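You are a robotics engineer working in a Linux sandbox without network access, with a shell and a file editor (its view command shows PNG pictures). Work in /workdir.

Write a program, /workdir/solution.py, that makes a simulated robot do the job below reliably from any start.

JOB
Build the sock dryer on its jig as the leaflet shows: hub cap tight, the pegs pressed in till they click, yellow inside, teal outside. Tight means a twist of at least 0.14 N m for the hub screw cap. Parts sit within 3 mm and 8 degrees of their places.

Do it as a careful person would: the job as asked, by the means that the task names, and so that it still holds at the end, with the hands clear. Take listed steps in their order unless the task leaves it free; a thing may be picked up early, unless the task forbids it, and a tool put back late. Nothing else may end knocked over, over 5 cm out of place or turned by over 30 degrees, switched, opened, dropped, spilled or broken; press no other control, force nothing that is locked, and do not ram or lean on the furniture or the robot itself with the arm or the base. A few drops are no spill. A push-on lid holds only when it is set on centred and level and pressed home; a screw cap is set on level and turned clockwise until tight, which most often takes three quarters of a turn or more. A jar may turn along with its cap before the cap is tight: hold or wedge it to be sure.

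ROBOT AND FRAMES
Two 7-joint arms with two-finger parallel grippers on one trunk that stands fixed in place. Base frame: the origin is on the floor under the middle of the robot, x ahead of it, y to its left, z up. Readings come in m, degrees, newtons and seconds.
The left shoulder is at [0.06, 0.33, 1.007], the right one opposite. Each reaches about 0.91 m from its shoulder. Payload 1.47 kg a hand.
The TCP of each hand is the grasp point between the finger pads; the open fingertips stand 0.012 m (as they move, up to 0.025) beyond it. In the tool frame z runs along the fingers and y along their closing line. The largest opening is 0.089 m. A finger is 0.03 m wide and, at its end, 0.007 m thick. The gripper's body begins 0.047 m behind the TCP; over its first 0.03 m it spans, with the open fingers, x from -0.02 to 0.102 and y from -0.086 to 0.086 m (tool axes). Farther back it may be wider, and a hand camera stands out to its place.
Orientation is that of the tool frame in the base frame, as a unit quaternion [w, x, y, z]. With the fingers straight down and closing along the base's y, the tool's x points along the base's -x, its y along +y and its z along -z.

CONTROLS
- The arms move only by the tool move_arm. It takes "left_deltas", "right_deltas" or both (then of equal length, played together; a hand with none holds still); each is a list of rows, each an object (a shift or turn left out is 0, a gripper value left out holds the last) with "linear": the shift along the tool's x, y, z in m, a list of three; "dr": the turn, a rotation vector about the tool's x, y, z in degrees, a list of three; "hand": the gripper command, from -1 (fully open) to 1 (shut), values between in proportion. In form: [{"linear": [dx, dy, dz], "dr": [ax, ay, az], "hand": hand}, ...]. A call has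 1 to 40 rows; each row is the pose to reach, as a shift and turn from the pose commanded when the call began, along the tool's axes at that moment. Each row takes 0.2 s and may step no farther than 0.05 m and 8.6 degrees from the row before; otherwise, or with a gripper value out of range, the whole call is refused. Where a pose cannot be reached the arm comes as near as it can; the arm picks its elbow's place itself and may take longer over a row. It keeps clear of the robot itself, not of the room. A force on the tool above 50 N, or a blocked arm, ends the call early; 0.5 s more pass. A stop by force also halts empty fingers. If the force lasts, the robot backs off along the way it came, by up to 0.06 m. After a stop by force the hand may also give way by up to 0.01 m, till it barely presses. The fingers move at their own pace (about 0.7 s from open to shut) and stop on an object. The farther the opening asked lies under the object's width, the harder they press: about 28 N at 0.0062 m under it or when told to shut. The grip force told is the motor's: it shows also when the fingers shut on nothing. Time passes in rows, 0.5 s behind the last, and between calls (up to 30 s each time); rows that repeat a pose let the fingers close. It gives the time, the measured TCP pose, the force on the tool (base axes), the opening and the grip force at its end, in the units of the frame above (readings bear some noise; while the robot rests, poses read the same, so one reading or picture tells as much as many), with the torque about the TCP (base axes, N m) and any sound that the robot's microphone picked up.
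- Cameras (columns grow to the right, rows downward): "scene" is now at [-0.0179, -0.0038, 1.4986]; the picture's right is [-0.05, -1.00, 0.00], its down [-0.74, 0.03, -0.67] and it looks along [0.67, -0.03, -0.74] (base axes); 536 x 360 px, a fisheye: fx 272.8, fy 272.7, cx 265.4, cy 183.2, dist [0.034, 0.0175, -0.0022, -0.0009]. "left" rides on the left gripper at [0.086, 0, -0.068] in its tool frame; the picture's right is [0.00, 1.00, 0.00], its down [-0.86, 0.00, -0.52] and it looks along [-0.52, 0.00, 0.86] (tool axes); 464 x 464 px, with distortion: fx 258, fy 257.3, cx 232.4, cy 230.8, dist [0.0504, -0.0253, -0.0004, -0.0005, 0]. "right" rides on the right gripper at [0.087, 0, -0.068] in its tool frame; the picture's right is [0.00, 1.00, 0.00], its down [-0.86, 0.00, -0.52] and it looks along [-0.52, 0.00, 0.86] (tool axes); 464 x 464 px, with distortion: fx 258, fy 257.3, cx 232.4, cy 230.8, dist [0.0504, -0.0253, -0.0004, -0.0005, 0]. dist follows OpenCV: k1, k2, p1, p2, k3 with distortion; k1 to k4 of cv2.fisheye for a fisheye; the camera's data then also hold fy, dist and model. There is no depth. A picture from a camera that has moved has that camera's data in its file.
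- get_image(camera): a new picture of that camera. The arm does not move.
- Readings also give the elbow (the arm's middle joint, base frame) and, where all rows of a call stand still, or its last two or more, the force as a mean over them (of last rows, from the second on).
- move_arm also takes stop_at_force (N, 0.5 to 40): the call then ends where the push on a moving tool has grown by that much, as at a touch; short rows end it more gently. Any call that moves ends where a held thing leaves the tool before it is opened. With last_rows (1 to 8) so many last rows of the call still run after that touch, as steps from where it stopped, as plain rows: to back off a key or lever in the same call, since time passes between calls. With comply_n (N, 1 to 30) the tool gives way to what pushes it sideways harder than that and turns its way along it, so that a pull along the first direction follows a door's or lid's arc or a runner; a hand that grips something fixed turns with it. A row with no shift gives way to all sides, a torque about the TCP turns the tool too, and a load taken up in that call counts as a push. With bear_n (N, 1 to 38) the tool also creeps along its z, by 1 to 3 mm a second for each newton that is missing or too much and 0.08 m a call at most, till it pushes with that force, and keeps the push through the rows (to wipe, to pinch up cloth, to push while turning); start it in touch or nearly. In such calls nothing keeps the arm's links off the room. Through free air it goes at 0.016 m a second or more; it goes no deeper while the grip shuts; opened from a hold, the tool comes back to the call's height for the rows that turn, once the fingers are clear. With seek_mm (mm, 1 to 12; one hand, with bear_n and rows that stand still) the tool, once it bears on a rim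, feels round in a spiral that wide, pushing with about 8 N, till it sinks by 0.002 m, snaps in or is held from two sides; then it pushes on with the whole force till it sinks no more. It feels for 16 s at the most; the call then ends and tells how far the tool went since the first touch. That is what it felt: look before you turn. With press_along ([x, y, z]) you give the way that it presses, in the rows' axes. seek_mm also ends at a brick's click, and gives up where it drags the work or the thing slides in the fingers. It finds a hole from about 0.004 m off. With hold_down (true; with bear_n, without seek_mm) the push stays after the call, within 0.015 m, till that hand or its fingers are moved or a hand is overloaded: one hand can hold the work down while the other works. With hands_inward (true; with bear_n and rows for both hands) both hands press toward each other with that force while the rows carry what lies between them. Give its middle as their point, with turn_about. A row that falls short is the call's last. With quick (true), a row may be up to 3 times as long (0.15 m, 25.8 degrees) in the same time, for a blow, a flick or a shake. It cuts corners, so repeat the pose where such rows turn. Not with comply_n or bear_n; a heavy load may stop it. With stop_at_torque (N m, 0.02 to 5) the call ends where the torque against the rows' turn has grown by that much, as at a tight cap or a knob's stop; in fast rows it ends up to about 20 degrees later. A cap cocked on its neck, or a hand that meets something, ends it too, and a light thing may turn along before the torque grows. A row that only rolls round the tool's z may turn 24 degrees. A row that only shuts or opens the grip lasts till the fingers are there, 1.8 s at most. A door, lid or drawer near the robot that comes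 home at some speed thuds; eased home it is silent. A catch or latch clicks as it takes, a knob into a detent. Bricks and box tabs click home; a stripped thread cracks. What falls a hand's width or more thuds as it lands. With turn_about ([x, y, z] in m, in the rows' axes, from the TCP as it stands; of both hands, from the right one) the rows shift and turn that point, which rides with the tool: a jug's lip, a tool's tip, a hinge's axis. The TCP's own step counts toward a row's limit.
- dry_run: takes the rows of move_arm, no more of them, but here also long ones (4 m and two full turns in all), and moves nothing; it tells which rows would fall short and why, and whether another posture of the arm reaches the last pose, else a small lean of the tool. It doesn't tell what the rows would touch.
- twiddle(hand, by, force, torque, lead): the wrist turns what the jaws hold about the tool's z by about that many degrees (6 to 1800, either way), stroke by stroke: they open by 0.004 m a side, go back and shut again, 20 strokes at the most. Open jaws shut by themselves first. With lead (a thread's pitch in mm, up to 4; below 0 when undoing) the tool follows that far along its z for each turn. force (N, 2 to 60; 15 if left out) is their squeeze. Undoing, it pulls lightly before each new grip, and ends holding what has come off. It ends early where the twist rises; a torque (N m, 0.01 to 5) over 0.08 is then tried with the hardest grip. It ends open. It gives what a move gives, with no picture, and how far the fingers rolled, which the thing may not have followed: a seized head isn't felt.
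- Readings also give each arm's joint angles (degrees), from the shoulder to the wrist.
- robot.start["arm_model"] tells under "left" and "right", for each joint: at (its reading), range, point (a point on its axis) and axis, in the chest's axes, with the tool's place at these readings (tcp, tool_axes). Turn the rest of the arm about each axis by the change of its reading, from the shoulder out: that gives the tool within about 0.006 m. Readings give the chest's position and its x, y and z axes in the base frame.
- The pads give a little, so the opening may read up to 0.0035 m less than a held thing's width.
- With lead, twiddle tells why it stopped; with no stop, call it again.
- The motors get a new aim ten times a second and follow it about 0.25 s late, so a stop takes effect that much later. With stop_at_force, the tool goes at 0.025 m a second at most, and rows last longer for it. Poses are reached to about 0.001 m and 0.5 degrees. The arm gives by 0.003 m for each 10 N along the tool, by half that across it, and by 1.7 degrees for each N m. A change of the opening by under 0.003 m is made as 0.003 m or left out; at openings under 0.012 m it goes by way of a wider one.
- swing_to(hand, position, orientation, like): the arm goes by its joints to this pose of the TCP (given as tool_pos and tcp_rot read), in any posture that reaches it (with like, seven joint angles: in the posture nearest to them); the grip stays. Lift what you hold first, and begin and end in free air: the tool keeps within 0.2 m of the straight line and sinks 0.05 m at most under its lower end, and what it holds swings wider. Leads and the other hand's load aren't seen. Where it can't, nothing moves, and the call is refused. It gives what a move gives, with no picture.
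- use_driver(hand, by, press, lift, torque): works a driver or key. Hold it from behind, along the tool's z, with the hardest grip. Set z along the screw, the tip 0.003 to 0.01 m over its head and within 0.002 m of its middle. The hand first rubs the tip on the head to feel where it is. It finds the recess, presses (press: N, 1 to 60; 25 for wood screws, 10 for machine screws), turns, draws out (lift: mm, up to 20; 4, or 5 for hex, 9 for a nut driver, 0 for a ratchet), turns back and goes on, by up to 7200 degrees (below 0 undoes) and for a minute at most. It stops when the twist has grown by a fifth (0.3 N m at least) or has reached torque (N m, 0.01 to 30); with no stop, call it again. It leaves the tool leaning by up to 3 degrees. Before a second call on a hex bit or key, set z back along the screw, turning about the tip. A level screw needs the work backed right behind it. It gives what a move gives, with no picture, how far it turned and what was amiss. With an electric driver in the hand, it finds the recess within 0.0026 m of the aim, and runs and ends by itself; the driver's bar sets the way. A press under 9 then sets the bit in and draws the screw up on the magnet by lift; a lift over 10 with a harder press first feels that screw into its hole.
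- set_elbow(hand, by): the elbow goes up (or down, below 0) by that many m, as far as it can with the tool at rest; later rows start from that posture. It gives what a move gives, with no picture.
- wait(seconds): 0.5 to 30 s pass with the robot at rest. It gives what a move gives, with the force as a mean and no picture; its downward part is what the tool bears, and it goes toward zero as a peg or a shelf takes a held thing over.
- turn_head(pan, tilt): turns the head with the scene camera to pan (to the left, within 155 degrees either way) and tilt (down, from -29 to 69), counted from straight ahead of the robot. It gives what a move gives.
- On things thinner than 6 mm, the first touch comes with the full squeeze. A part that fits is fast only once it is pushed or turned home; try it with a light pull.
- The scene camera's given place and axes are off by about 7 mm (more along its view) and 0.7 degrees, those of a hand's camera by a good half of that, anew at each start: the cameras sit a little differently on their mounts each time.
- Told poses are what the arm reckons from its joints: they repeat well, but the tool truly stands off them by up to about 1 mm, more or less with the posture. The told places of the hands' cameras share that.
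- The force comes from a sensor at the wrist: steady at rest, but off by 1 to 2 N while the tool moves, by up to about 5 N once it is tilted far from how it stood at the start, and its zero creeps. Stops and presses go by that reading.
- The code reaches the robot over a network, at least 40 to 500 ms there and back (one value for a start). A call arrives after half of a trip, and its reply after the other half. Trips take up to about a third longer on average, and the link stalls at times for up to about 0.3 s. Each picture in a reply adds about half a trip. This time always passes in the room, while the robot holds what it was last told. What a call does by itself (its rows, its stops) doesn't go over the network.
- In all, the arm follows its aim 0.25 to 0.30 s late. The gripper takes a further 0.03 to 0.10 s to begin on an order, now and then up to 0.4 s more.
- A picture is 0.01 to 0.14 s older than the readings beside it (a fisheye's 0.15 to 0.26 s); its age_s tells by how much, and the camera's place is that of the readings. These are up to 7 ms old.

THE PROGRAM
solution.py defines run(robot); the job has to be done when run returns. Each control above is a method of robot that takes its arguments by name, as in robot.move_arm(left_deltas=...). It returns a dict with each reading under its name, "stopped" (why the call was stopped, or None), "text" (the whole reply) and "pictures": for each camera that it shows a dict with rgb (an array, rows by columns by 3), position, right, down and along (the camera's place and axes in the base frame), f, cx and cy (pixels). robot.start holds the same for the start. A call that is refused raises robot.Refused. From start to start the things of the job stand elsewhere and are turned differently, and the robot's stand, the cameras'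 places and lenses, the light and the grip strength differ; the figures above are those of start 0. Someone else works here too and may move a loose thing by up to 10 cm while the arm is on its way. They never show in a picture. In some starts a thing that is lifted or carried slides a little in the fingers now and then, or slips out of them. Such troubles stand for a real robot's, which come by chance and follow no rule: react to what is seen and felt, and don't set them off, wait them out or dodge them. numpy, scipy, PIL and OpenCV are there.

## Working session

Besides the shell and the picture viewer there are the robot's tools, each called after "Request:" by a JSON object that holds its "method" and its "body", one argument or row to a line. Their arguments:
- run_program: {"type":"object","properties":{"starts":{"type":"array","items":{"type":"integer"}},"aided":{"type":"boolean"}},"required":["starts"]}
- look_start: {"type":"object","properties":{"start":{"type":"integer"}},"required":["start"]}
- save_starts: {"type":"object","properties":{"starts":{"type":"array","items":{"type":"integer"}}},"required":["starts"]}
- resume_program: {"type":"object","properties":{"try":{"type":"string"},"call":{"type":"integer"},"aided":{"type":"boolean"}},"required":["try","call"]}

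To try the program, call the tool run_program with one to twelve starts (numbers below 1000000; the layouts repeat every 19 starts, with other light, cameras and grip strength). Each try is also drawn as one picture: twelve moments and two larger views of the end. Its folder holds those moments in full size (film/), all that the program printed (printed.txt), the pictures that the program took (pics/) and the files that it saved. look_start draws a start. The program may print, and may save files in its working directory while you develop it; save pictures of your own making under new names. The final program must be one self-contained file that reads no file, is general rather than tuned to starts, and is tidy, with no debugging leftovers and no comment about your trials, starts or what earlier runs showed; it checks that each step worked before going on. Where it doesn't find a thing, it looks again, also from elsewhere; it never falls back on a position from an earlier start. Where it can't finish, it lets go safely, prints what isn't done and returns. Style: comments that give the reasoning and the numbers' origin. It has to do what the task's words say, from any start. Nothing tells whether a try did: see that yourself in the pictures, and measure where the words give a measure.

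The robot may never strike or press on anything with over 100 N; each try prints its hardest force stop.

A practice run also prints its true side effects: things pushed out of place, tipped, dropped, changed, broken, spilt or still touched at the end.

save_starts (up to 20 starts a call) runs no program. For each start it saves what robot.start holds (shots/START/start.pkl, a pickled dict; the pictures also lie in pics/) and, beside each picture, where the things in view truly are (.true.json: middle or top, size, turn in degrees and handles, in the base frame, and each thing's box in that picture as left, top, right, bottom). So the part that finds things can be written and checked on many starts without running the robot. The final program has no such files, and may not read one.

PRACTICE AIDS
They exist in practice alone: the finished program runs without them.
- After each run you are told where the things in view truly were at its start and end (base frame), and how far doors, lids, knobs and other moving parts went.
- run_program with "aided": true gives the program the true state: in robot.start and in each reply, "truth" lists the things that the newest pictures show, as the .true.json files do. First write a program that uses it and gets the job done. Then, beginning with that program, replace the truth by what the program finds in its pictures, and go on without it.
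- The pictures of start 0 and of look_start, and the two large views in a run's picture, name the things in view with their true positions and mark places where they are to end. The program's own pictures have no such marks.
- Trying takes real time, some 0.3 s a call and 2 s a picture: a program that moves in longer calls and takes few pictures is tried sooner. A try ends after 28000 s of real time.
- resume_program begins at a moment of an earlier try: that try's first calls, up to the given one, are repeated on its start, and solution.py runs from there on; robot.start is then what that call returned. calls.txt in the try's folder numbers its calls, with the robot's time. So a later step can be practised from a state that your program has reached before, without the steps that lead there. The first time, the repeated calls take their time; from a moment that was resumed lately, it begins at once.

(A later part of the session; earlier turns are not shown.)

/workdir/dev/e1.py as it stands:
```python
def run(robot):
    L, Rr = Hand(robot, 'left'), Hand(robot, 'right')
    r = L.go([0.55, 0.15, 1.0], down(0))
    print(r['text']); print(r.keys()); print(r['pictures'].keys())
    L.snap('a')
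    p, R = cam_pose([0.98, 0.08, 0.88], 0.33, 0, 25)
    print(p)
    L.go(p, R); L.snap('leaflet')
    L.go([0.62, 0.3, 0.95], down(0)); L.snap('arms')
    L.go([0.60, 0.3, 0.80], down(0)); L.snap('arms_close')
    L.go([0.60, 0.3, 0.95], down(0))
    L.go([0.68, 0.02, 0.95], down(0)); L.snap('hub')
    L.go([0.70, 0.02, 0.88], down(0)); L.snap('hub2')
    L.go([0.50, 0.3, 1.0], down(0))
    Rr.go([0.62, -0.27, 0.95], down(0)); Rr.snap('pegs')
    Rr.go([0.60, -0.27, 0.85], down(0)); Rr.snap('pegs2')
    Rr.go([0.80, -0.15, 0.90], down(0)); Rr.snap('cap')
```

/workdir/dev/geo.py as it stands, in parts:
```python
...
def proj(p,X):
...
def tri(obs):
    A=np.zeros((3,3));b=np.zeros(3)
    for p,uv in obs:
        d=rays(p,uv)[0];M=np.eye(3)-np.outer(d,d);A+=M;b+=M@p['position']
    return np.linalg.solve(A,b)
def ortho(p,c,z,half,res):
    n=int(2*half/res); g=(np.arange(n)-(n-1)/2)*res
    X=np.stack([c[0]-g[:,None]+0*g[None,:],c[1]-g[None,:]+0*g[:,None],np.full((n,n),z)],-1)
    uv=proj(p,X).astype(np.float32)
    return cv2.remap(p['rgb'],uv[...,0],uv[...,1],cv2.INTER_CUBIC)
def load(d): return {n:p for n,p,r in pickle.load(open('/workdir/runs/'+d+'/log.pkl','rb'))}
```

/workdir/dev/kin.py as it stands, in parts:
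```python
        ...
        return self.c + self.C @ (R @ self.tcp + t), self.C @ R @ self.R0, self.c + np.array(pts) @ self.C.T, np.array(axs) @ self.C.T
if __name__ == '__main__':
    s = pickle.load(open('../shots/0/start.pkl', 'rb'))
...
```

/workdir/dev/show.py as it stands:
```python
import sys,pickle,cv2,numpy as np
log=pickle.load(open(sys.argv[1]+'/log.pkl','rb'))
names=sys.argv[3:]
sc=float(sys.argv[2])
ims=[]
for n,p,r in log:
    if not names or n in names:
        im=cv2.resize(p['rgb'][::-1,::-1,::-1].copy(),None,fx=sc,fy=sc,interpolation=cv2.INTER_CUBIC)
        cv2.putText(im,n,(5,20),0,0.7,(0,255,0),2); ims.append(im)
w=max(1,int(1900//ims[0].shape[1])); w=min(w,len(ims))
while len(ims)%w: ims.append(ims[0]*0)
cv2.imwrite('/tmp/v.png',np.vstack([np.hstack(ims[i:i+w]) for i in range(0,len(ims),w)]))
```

View /tmp/v.png

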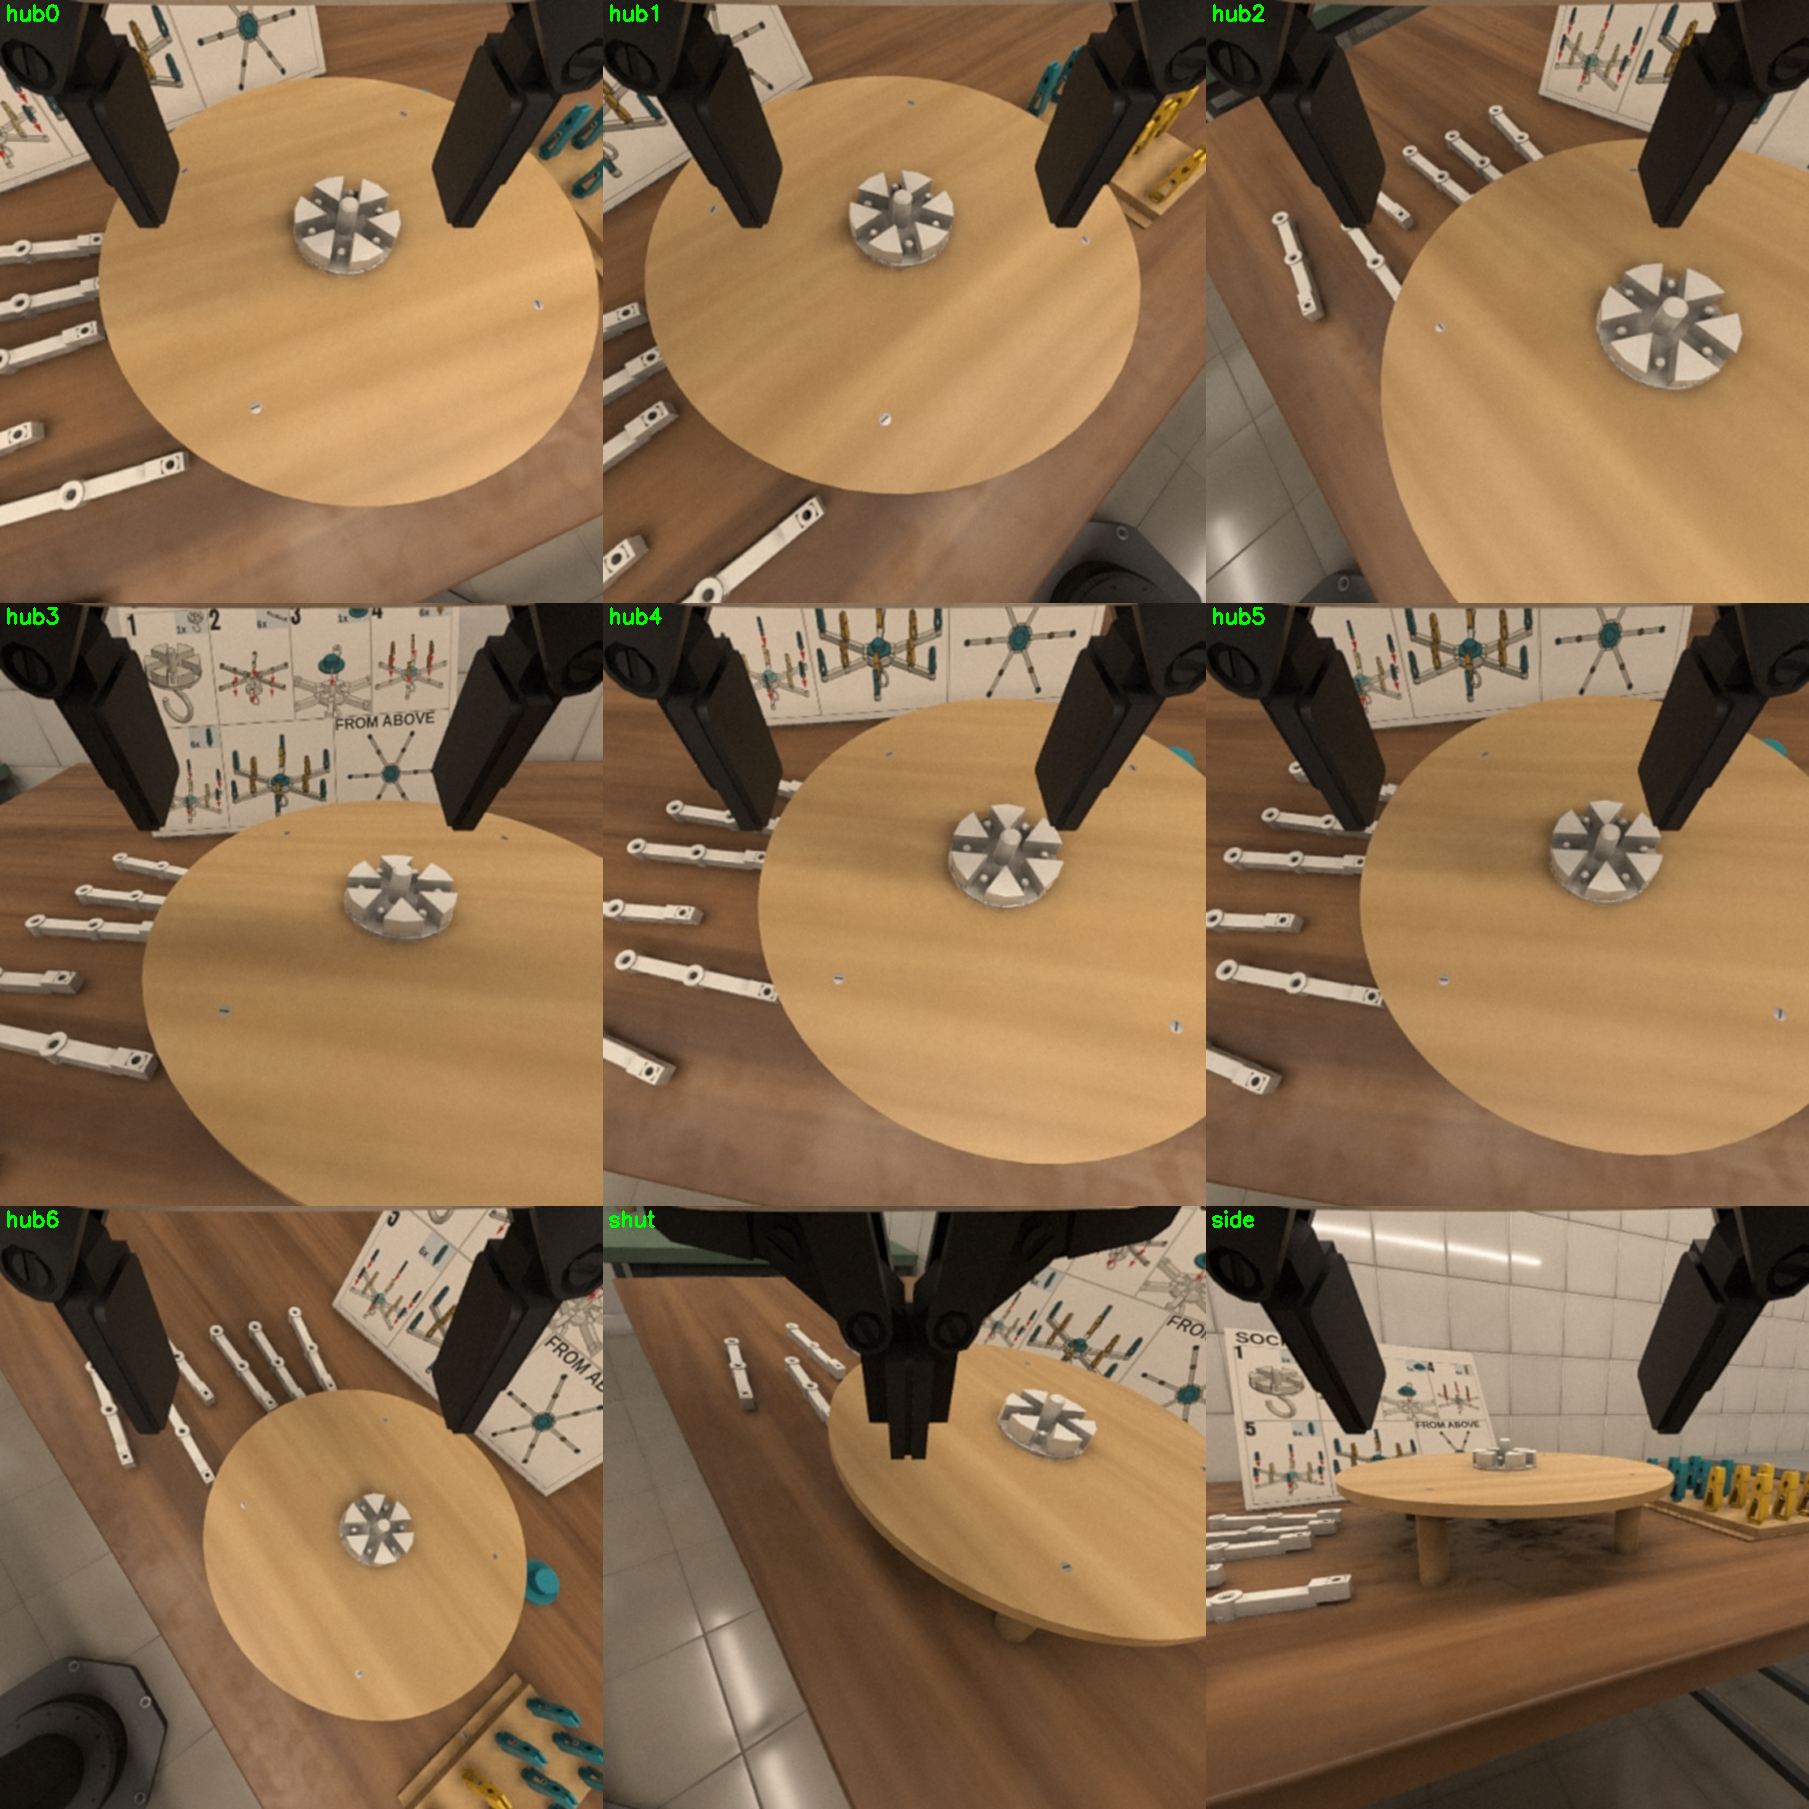

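```bash
cd /workdir/dev; cat > m1.py <<'EOF'
from geo import *
np.set_printoptions(precision=4,suppress=True)
L=load('003_start0'); L0=load('002_start0')
order=['hub0','hub1','hub2','hub3','hub4','hub5','hub6','shut','side']
def P(x,y):
    i=int(x//603)+3*int(y//603)
    return (L[order[i]],[463-((x%603)+.5)/1.3+.5,463-((y%603)+.5)/1.3+.5])
print('screwA',tri([P(255,408),P(885,419),P(1440,327),P(224,1011),P(839,979),P(1444,980),P(243,1505)]))
print('screwB',tri([P(538,304),P(1085,240),P(1176,1027),P(1780,1014),P(359,1673),P(1066,1567)]))
print('screwC',tri([P(403,114),P(911,103),P(504,837),P(1133,768),P(495,1556)]))
print('screwD',tri([P(712,210),P(287,833),P(888,754),P(1484,754),P(385,1419)]))
print('post',tri([P(348,204),P(903,198),P(1674,306),P(401,869),P(1011,836),P(1611,832),P(385,1526),P(1056,1399)]))
ims=[]
for z in (0.806,0.812,0.818):
    ims.append(np.hstack([ortho(p,[0.725,0.03],z,0.05,0.00022) for p in (L0['hub2'],L['hub2'],L['hub3'],L['hub1'])]))
cv2.imwrite('/tmp/v.png',np.vstack(ims)[...,::-1])
EOF
python3 m1.py
```

```text
screwA [0.6174 0.1224 0.8142]
screwB [ 0.617  -0.0633  0.8126]
screwC [ 0.8019 -0.0637  0.8146]
screwD [0.8072 0.1228 0.8106]
post [0.7101 0.0296 0.8421]
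```

View /tmp/v.png

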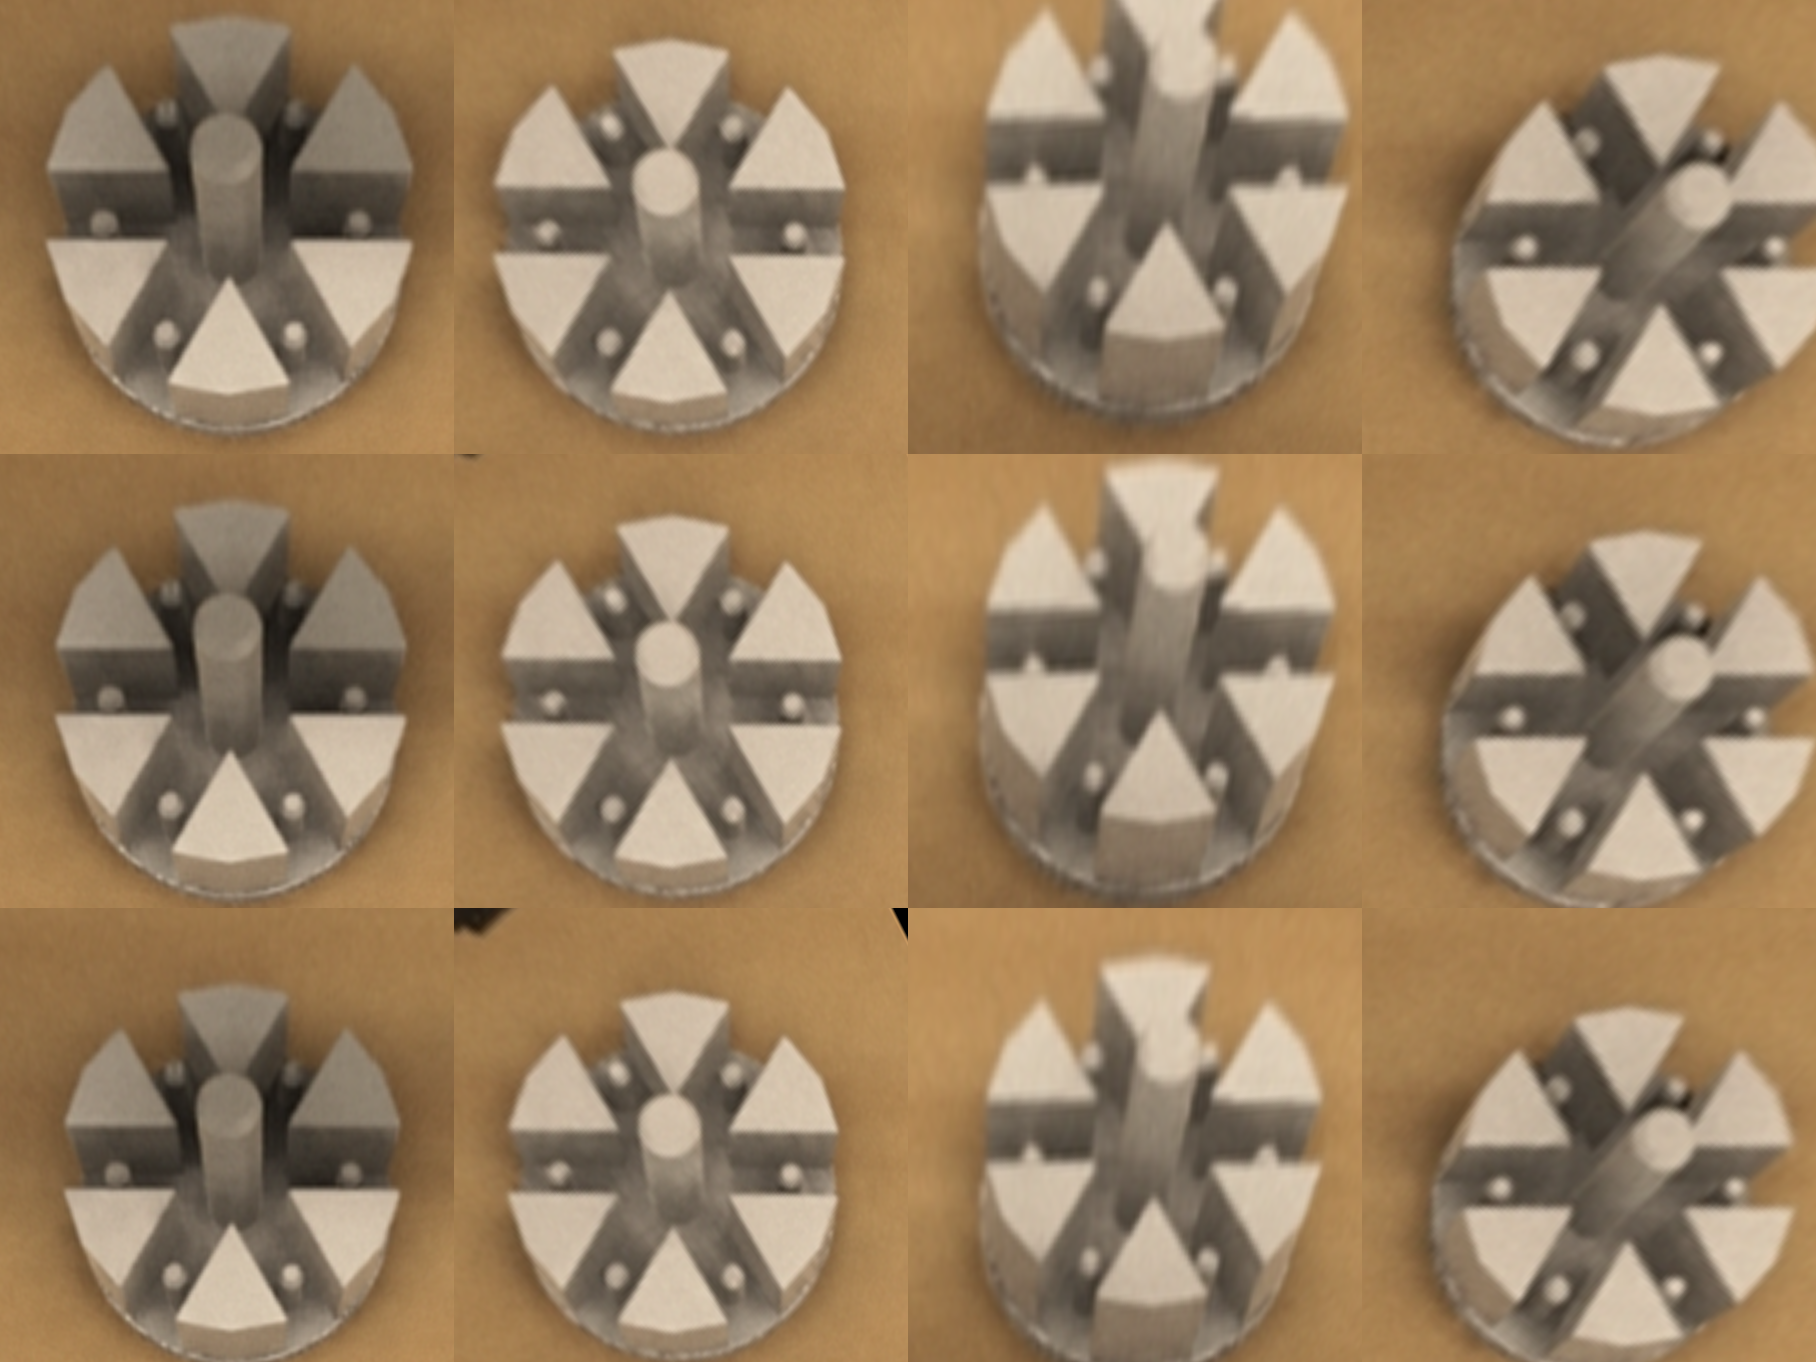

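```bash
cd /workdir/dev
cat > base.py <<'EOF'
import numpy as np, cv2, pickle, time
from scipy.spatial.transform import Rotation as Rot
np.set_printoptions(precision=4, suppress=True, linewidth=200)
UP = np.array([0, 0, 1.0])
def quat_to_R(q): return Rot.from_quat([q[1], q[2], q[3], q[0]]).as_matrix()
def R_to_quat(R):
    x, y, z, w = Rot.from_matrix(R).as_quat()
    return [float(w), float(x), float(y), float(z)]
def rot(v): return Rot.from_rotvec(v, degrees=True).as_matrix()
def rotvec(R): return Rot.from_matrix(R).as_rotvec(degrees=True)
def Rz(a): return rot([0, 0, a])
def Ry(a): return rot([0, a, 0])
def Rx(a): return rot([a, 0, 0])
def wrap(a, period=360): return (a + period / 2) % period - period / 2
def heading(a): return np.array([np.cos(np.radians(a)), np.sin(np.radians(a)), 0])
def bearing(v): return float(np.degrees(np.arctan2(v[1], v[0])))
def tool(yaw, lean=0, roll=0):
    """camera side towards yaw; fingers lean towards the camera side"""
    return Rz(yaw) @ Rx(roll) @ Ry(-lean) @ np.diag([1.0, -1, -1])
CAM = np.array([0.0865, 0, -0.0678]); CAMTILT = 31.1
LOG = []
class Hand:
    def __init__(self, robot, side):
        self.robot, self.side = robot, side
        self.take(robot.start)
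        m = robot.start['arm_model'][side]
        self.at = np.radians(m['at']); self.lim = np.radians(m['range'])
        self.pt = np.array(m['point']) + robot.start['chest position']; self.ax = np.array(m['axis']); self.ax /= np.linalg.norm(self.ax, axis=1)[:, None]
        self.tcp = np.array(m['tcp']) + robot.start['chest position']; self.R0 = np.array(m['tool_axes']).T
        self.sh = self.pt[0]
    def take(self, r):
        self.r = r; s = self.side
        self.p = np.array(r[s + '_tool_pos'], float); self.R = quat_to_R(r[s + '_tcp_rot'])
        self.F = np.array(r[s + '_contact_force']); self.T = np.array(r[s + '_ft_torque']); self.q = np.array(r[s + '_joint angles']); self.w = r[s + '_opening']
        return r
    def fk(self, q):
        R = np.eye(3); t = np.zeros(3); pts = []; axs = []
        Rs = Rot.from_rotvec(self.ax * (q - self.at)[:, None]).as_matrix()
        for i in range(7):
            pts.append(R @ self.pt[i] + t); axs.append(R @ self.ax[i])
            t = t + R @ (self.pt[i] - Rs[i] @ self.pt[i]); R = R @ Rs[i]
        return R @ self.tcp + t, R @ self.R0, np.array(pts), np.array(axs)
    def stretch(self, p, R):
        d = np.asarray(p) - 0.247 * R[:, 2] - self.sh
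        a = d @ R[:, 2]
        return float(np.hypot(a, np.sqrt(d @ d - a * a) - 0.076))
    def ik(self, p, R):
        sg = np.sign(self.ax[0, 2]); az = bearing(np.asarray(p) - self.sh)
        q = np.radians([sg * az, 20, 0, 90, 0, 70, -sg * wrap(bearing(R[:, 0]) - az)])
        for i in range(100):
            pp, RR, pts, axs = self.fk(q)
            e = np.r_[p - pp, 0.2 * np.radians(rotvec(R @ RR.T)), -0.02 * q[2]]
            J = np.r_[np.cross(axs, pp - pts).T, 0.2 * axs.T, 0.02 * np.eye(7)[2:3]]
            dq = np.linalg.solve(J.T @ J + 1e-4 * np.eye(7), J.T @ e)
            q = np.clip(q + dq * min(1, 0.3 / np.abs(dq).max()), self.lim[:, 0], self.lim[:, 1])
            if np.abs(dq).max() < 1e-4: break
        return np.degrees(q), float(np.linalg.norm(e[:6]))
    def swing(self, p, R):
        q, e = self.ik(np.array(p), R)
        return self.take(self.robot.swing_to(hand=self.side, position=[float(x) for x in p], orientation=R_to_quat(R), like=q.tolist()))
    def path(self, p, R, step=0.04, turn=8.0, n=None):
        def split(pp, RR):
            az = bearing(pp - self.sh)
            z = RR[:, 2]; c = np.cross(-UP, z); s = np.linalg.norm(c)
            tilt = c / s * np.degrees(np.arctan2(s, -z[2])) if s > 1e-9 else np.zeros(3)
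            return tilt, az + wrap(bearing((rot(tilt).T @ RR)[:, 0]) - az)
        t0, y0 = split(self.p, self.R); t1, y1 = split(p, R)
        if n is None:
            n = int(max(1, np.ceil(np.linalg.norm(p - self.p) / step), np.ceil((np.linalg.norm(t1 - t0) + abs(y1 - y0)) / turn)))
        return [(self.p + (p - self.p) * s, rot(t0 + (t1 - t0) * s) @ tool(y0 + (y1 - y0) * s)) for s in np.arange(1, n + 1) / n]
    def rows(self, poses, grip=None):
        out = []
        for p, R in poses:
            row = {'linear': (self.R.T @ (p - self.p)).tolist(), 'dr': rotvec(self.R.T @ R).tolist()}
            if grip is not None: row['hand'] = grip
            out.append(row)
        return out
    def go(self, p=None, R=None, step=0.04, turn=8.0, grip=None, n=None, hold=1, **kw):
        p = self.p if p is None else np.array(p, float)
        R = self.R if R is None else R
        poses = self.path(p, R, step, turn, n)
        poses += [poses[-1]] * hold
        while poses:
            k = 20 if len(poses) > 22 else 22
            self.take(self.robot.move_arm(**{self.side + '_deltas': self.rows(poses[:k], grip)}, **kw))
            poses = poses[k:]
            if self.r['stopped']: break
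        err = np.linalg.norm(self.p - p)
        if self.r['stopped'] or err > 0.002:
            print('  go', self.side, p, 'stopped', (self.r['stopped'] or '')[:70], 'err %.4f stretch %.4f' % (err, self.stretch(p, R)))
        return self.r
    def fine(self, p, R, **kw):
        self.go(p, R, **kw)
        if np.linalg.norm(self.p - p) > 0.00015 or np.linalg.norm(rotvec(self.R.T @ R)) > 0.15: self.go(p, R)
    def grip(self, w):
        g = 1.0 if w <= 0 else float(np.clip(1 - 2 * w / 0.0887, -1, 1))
        return self.take(self.robot.move_arm(**{self.side + '_deltas': [{'hand': g}, {'hand': g}]}))
    def rd(self, tag=''):
        extra = [l for l in self.r['text'].split('\n') if not l.startswith(('left_', 'right_', 'chest', 'head', 'time', 'left joints', 'right joints'))]
        print(tag, 't', self.r['time_s'], 'p', self.p, 'F', self.F, 'T', self.T, 'w', self.w, 'gf', self.r[self.side + '_grip_force'], 'q', self.q, extra)
    def snap(self, name):
        r = self.robot.get_image(camera=self.side)
        pic = r['pictures'][self.side]
        LOG.append((name, pic, dict(self.r, pictures=None, truth=r.get('truth'), side=self.side)))
        pickle.dump(LOG, open('log.pkl', 'wb'))
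        return pic
def cam_pose(target, dist, yaw, lean):
    R = tool(yaw, lean)
    along = R @ np.array([-np.sin(np.radians(CAMTILT)), 0, np.cos(np.radians(CAMTILT))])
    return np.asarray(target) - dist * along - R @ CAM, R
EOF
cat > e3.py <<'EOF'
def run(robot):
    L, Rr = Hand(robot, 'left'), Hand(robot, 'right')
    L.swing([0.52, 0.25, 1.0], tool(0, 20)); L.rd('swing')
    Rr.take(L.r); Rr.swing([0.45, -0.45, 1.0], tool(-10, 20)); Rr.rd('swing'); L.take(Rr.r)
    hub = np.array([0.71, 0.03, 0.83])
    for x in (0.70, 0.705, 0.71, 0.712, 0.715):
        p, R = np.array([x, 0.03, 0.85]), tool(-25)
        print(x, L.stretch(p, R), L.ik(p, R), robot.dry_run(left_deltas=L.rows([(p, R)]))['text'])
    for i, (d, yaw, lean) in enumerate([(0.17, -25, 31), (0.24, -25, 40), (0.16, 45, 35), (0.16, -90, 35), (0.16, 100, 0), (0.16, -150, 0), (0.17, -25, 65),(0.15, 130, -10)]):
        p, R = cam_pose(hub, d, yaw, lean)
        print(i, p, L.stretch(p, R))
        if L.stretch(p, R) > 0.645: continue
        L.go(p, R); L.rd('hub'); L.snap('hub%d' % i)
    # arm 0
    c = np.array([0.555, 0.327, 0.739]); a = heading(78)
    L.go([0.6, 0.25, 0.92], tool(0, 20))
    for i, (d, yaw, lean) in enumerate([(0.15, 0, 31), (0.15, 78, 31), (0.15, -102, 31), (0.15, -12, -5)]):
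        p, R = cam_pose(c, d, yaw, lean)
        L.go(p, R); L.rd('arm'); L.snap('arm%d' % i)
    g = c - 0.03 * a
    R = tool(-102)
    L.go(g + [0, 0, 0.06], R, grip=0.3); L.fine(g + [0, 0, 0.035], R); L.rd('above'); L.snap('above')
    L.go(g + [0, 0, 0.0], R, step=0.005, stop_at_force=3); L.rd('touch')
    L.go(L.p + [0, 0, 0.004]); L.rd('up')
    L.grip(0); L.rd('grip'); L.snap('gripped')
    L.go(L.p + [0, 0, 0.05]); L.rd('lift'); L.snap('lifted')
    L.go([0.5, 0.08, 0.95], tool(-90)); L.snap('carried')
    Rr.take(L.r)
    for i, (t, d, yaw, lean) in enumerate([([0.5, 0.06, 0.93], 0.2, 150, 115), ([0.5, 0.04, 0.93], 0.17, 90, 125)]):
        p, R = cam_pose(t, d, yaw, lean); print(p, Rr.stretch(p, R), Rr.ik(p, R))
    L.go([0.45, 0.0, 1.0], tool(-10, 60, 0));  L.snap('carried2'); Rr.take(L.r)
    print(L.r['truth'][:2])
EOF
cat base.py e3.py > ../solution.py
```

```text
(no output)
```

Request:
{"method": "run_program", "body": {
  "starts": [0],
  "aided": true
}}

```text
start 0: the program ran to its end; ended at 96 s after 45 calls; force stops 0; side effects: sd arm0 is still touched; picture: runs/004_start0/film.png
truly, at the start (base frame, m): sock dryer arm middle [0.555, 0.327, 0.739], turned 78.0 degrees; sock dryer arm middle [0.614, 0.26, 0.739], turned 85.0 degrees; sock dryer arm middle [0.663, 0.357, 0.739], turned 92.0 degrees; sock dryer arm middle [0.729, 0.306, 0.739], turned 90.0 degrees; sock dryer arm middle [0.775, 0.288, 0.739], turned 86.0 degrees; sock dryer arm middle [0.831, 0.285, 0.739], turned 77.0 degrees; yellow sock peg middle [0.604, -0.228, 0.767], turned 0.0 degrees; teal sock peg middle [0.712, -0.228, 0.767], turned 0.0 degrees; yellow sock peg middle [0.604, -0.27, 0.767], turned 0.0 degrees; teal sock peg middle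 [0.712, -0.27, 0.767], turned 0.0 degrees; yellow sock peg middle [0.604, -0.312, 0.767], turned 0.0 degrees; teal sock peg middle [0.712, -0.312, 0.767], turned 0.0 degrees; yellow sock peg middle [0.658, -0.228, 0.767], turned 0.0 degrees; teal sock peg middle [0.766, -0.228, 0.767], turned 0.0 degrees; yellow sock peg middle [0.658, -0.27, 0.767], turned 0.0 degrees; teal sock peg middle [0.766, -0.27, 0.767], turned 0.0 degrees
truly, at the end (base frame, m): sock dryer arm middle [0.452, 0.0, 0.964], turned 170.0 degrees; sock dryer arm middle [0.614, 0.26, 0.739], turned 85.0 degrees; sock dryer arm middle [0.663, 0.357, 0.739], turned 92.0 degrees; sock dryer arm middle [0.729, 0.306, 0.739], turned 90.0 degrees; sock dryer arm middle [0.775, 0.288, 0.739], turned 86.0 degrees; sock dryer arm middle [0.831, 0.285, 0.739], turned 77.0 degrees; yellow sock peg middle [0.604, -0.228, 0.767], turned 0.0 degrees; teal sock peg middle [0.712, -0.228, 0.767], turned 0.0 degrees; yellow sock peg middle [0.604, -0.27, 0.767], turned 0.0 degrees; teal sock peg middle [0.712, -0.27, 0.767], turned 0.0 degrees; yellow sock peg middle [0.604, -0.312, 0.767], turned 0.0 degrees; teal sock peg middle [0.712, -0.312, 0.767], turned 0.0 degrees; yellow sock peg middle [0.658, -0.228, 0.767], turned 0.0 degrees; teal sock peg middle [0.766, -0.228, 0.767], turned 0.0 degrees; yellow sock peg middle [0.658, -0.27, 0.767], turned 0.0 degrees; teal sock peg middle [0.766, -0.27, 0.767], turned 0.0 degrees
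 0.864 ] F [1.5 1.2 0.3] T [-0.05  0.13 -0.24] w 0.0887 gf 0.1 q [-18.6  56.3  57.3 124.   18.9 -54.1 -53.4] []
7 [0.7089 0.0313 0.8913] 0.6118330102604693
hub t 42.7 p [0.7087 0.0309 0.8906] F [ 0.4  0.2 -0.1] T [-0.03  0.05 -0.01] w 0.0887 gf 0.1 q [ 45.8  55.  -42.8  60.3  42.4  68.8 136.2] []
arm t 51.0 p [0.5155 0.3267 0.7858] F [0.7 0.7 0.1] T [-0.09  0.1  -0.06] w 0.0887 gf 0.1 q [-13.3  14.4  18.5 154.2  19.2 -19.6 -16.2] []
arm t 56.0 p [0.5472 0.2889 0.7865] F [ 0.5  1.4 -0.7] T [-0.13  0.06  0.01] w 0.0887 gf 0.1 q [ 85.   65.9 -73.8 121.5  45.   47.   66.3] []
arm t 65.4 p [0.5622 0.3653 0.7871] F [ 0.  -0.6 -0.3] T [ 0.05  0.01 -0.01] w 0.0887 gf 0.1 q [   8.5   34.7  -27.3  105.3   45.8   68.9 -145.7] []
arm t 70.5 p [0.5518 0.3277 0.7999] F [ 0.1 -0.2 -0.5] T [ 0.03  0.02 -0.01] w 0.0887 gf 0.1 q [ 49.5  33.5 -52.8 116.3  32.4  52.2 -33.5] []
above t 77.7 p [0.549  0.2973 0.7739] F [ 0.  -0.1 -0.2] T [0.01 0.   0.  ] w 0.0309 gf 0.1 q [  37.3   25.9  -33.5  123.4   23.1   36.5 -114.7] []
  go left [0.5488 0.2977 0.739 ] stopped stopped in row 6 (left hand): the force on the tool changed by as much err 0.0159 stretch 0.4144
touch t 80.6 p [0.5497 0.2975 0.7549] F [ 0.2 -0.3  0.2] T [-0.02  0.05  0.01] w 0.0309 gf 0.2 q [  35.    28.4  -30.9  123.1   25.6   34.5 -116.2] ["stopped in row 6 (left hand): the force on the tool changed by as much as was asked; the commanded pose now lies on the row's line, as far along as the tool got"]
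up t 82.0 p [0.5488 0.2977 0.7593] F [ 0.2 -0.2 -0.1] T [0.02 0.03 0.  ] w 0.0309 gf 0.0 q [  35.3   27.6  -31.3  123.4   25.1   34.8 -115.9] []
grip t 84.1 p [0.5486 0.2974 0.7591] F [ 0.3 -0.1 -0.2] T [0.02 0.04 0.  ] w 0.0119 gf 28.0 q [  35.2   27.7  -31.3  123.2   25.    35.2 -115.9] []
lift t 86.4 p [0.5484 0.2973 0.8092] F [ 0.  -0.1 -0.2] T [ 0.01 -0.01  0.  ] w 0.0119 gf 27.6 q [  38.    20.8  -35.   123.    18.2   41.1 -111.2] []
[0.5874 0.0096 0.9015] 0.7327550764803968 (array([ 11.2528, 107.3771,  -3.6323,   3.8347, 111.3083, 132.1362, -90.1313]), 0.06093250375415608)
[ 0.5    -0.0245  0.8865] 0.44720682737537154 (array([  46.3599,   56.2179,  -40.5139,  136.1322, -175.    ,  150.7969,  175.    ]), 0.3438435354427836)
[{'name': 'sock dryer arm', 'centre': [0.452, 0.0, 0.964], 'size': [0.148, 0.017, 0.018], 'yaw': 170.0, 'tilt': 60, 'foot_top_z': [0.896, 1.032]}, {'name': 'sock dryer arm', 'centre': [0.614, 0.26, 0.739], 'size': [0.148, 0.017, 0.018], 'yaw': 85.0, 'tilt': 0, 'foot_top_z': [0.73, 0.748]}]
```

```bash
cd /workdir; head -22 runs/004_start0/printed.txt | cut -c1-420; python3 dev/show.py runs/004_start0 1.3 hub0 hub2 hub4 hub6 hub7 arm0 above gripped carried
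```

```text
swing t 4.0 p [0.5202 0.2502 0.9996] F [ 0.4  0.7 -0.1] T [-0.1   0.05 -0.04] w 0.0887 gf 0.0 q [ 10.8 -14.9   0.4 133.7  -5.8  41.7  14.9] []
swing t 8.1 p [ 0.45   -0.4495  0.9999] F [ 0.1 -0.1  0. ] T [0.02 0.   0.01] w 0.0887 gf 0.0 q [-17.9 -27.5  -0.2 144.4   3.7  43.  -10.3] []
0.7 0.6372117151730659 (array([25.1059, 59.937 ,  0.    , 44.687 ,  0.0069, 75.3713,  0.1132]), 3.6874529670894187e-06) every row is in reach
0.705 0.6416970780698789 (array([24.9351, 62.5622,  0.    , 39.9519,  0.0069, 77.4812, -0.0576]), 2.495730486222598e-06) every row is in reach
0.71 0.6461892601390863 (array([24.7664, 66.254 ,  0.    , 33.2416,  0.0069, 80.4998, -0.2264]), 1.1794595365712217e-06) every row is in reach
0.712 0.6479880136877554 (array([24.6996, 68.7437,  0.    , 28.684 ,  0.0069, 82.5674, -0.2933]), 2.092223784089233e-06) every row is in reach
0.715 0.6506881339400371 (array([24.5998, 71.9139,  0.0005, 22.919 ,  0.0065, 84.9   , -0.3929]), 0.0011650729922656098) every row is in reach
0 [0.6747 0.0465 0.8973] 0.488671093004682
hub t 13.2 p [0.6745 0.0458 0.897 ] F [1.  0.3 0.1] T [-0.04  0.12 -0.05] w 0.0887 gf 0.1 q [ 18.1  27.3   7.  105.3  -7.1  16.9   4.7] []
1 [0.6558 0.0553 0.9596] 0.44881952820517407
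hub t 15.5 p [0.6551 0.0552 0.9606] F [1.  0.4 0.2] T [-0.04  0.13 -0.09] w 0.0887 gf 0.0 q [ 17.8  16.5   6.6 115.9  -7.6   7.5   5.6] []
2 [ 0.6797 -0.0003  0.8845] 0.6034788106186213
hub t 20.4 p [ 0.6795 -0.0004  0.8837] F [ 0.7  1.6 -0.2] T [-0.18  0.07 -0.06] w 0.0887 gf 0.1 q [ 52.6  51.4 -25.1  65.9 -17.6  61.6  89.9] []
3 [0.71   0.0729 0.8845] 0.5889842007729046
hub t 28.6 p [0.7094 0.0726 0.8836] F [-0.2 -0.5 -0.4] T [ 0.03 -0.02  0.02] w 0.0887 gf 0.1 q [-10.1  50.3  35.2  73.3   9.6  54.2 -82.8] []
4 [0.7107 0.0262 0.8992] 0.657012486388887
5 [0.7133 0.0319 0.8992] 0.6570366327948197
6 [0.6466 0.0596 0.8641] 0.40451673186201204
hub t 33.8 p [0.6465 0.06   0.864 ] F [1.5 1.2 0.3] T [-0.05  0.13 -0.24] w 0.0887 gf 0.1 q [-18.6  56.3  57.3 124.   18.9 -54.1 -53.4] []
7 [0.7089 0.0313 0.8913] 0.6118330102604693
hub t 42.7 p [0.7087 0.0309 0.8906] F [ 0.4  0.2 -0.1] T [-0.03  0.05 -0.01] w 0.0887 gf 0.1 q [ 45.8  55.  -42.8  60.3  42.4  68.8 136.2] []
arm t 51.0 p [0.5155 0.3267 0.7858] F [0.7 0.7 0.1] T [-0.09  0.1  -0.06] w 0.0887 gf 0.1 q [-13.3  14.4  18.5 154.2  19.2 -19.6 -16.2] []
```

View /tmp/v.png

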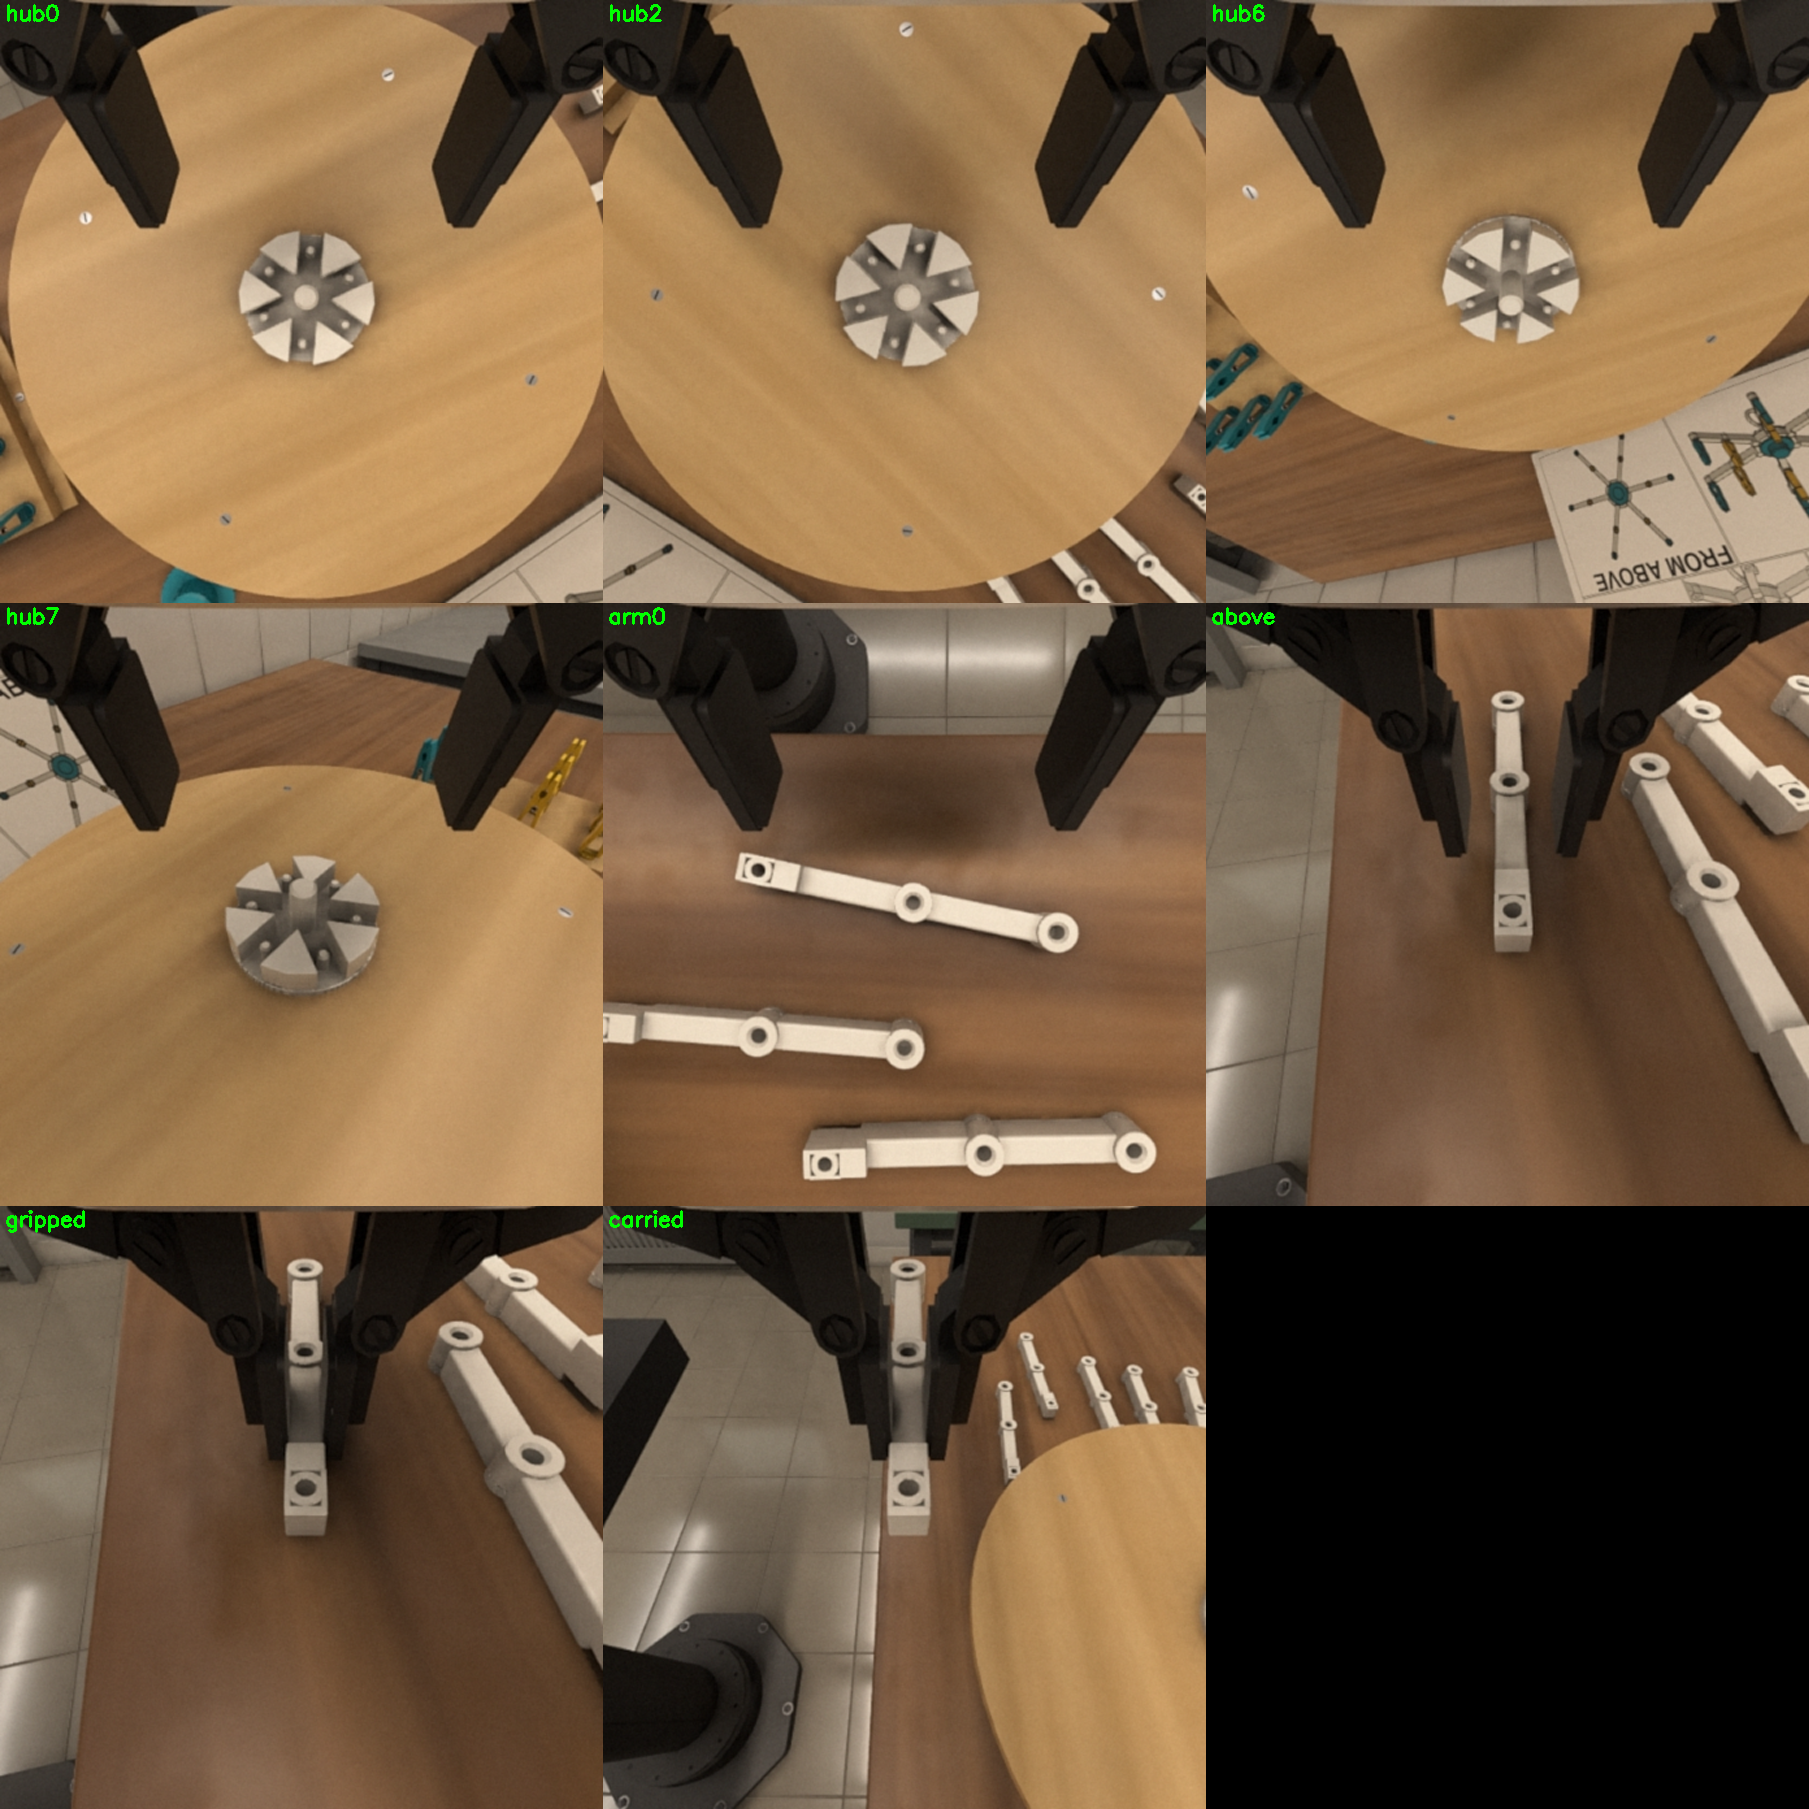

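```bash
cd /workdir/dev; cat > m2.py <<'EOF'
from geo import *
np.set_printoptions(precision=4,suppress=True)
L=load('004_start0'); L0=load('002_start0')
def grid(p,o,ex,ey,xr,yr,res,step=0.005):
    xs=np.arange(xr[0],xr[1],res); ys=np.arange(yr[1],yr[0],-res)
    X=np.array(o)+xs[None,:,None]*np.array(ex)+ys[:,None,None]*np.array(ey)
    uv=proj(p,X).astype(np.float32)
    im=cv2.remap(p['rgb'],uv[...,0],uv[...,1],cv2.INTER_CUBIC)
    for x in np.arange(np.ceil(xr[0]/step)*step,xr[1],step):
        i=int(round((x-xr[0])/res)); cv2.line(im,(i,0),(i,10),(0,255,0),1)
        if abs(round(x*1000))%10==0: cv2.putText(im,str(round(x*1000)),(i-8,24),0,0.4,(0,255,0),1)
        for y in np.arange(np.ceil(yr[0]/step)*step,yr[1],step):
            j=int(round((yr[1]-y)/res)); cv2.circle(im,(i,j),1,(255,0,0),-1)
    for y in np.arange(np.ceil(yr[0]/step)*step,yr[1],step):
        j=int(round((yr[1]-y)/res)); cv2.putText(im,str(round(y*1000)),(2,j+4),0,0.4,(0,255,0),1)
    return im
if __name__=='__main__':
    a=np.radians(78); ex=[np.cos(a),np.sin(a),0]; ey=[-np.sin(a),np.cos(a),0]
    ims=[grid(L[n],[0.555,0.327,0.748],ex,ey,(-0.08,0.08),(-0.014,0.014),0.0001) for n in ('arm0','arm1','arm2','arm3')]
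    ims.append(grid(L0['arms_close'],np.array([0.614,0.26,0.73])+0.006*np.array([-np.sin(np.radians(85)),np.cos(np.radians(85)),0]),[np.cos(np.radians(85)),np.sin(np.radians(85)),0],[0,0,1],(-0.08,0.08),(-0.005,0.035),0.0001))
    cv2.imwrite('/tmp/v.png',np.vstack(ims)[...,::-1])
    ims=[grid(L[n],[0.71,0.03,0.832],[0,-1,0],[1,0,0],(-0.04,0.04),(-0.04,0.04),0.0001) for n in ('hub0','hub2','hub6','hub7')]
    cv2.imwrite('/tmp/v2.png',np.vstack([np.hstack(ims[:2]),np.hstack(ims[2:])])[...,::-1])
EOF
python3 m2.py
```

```text
(no output)
```

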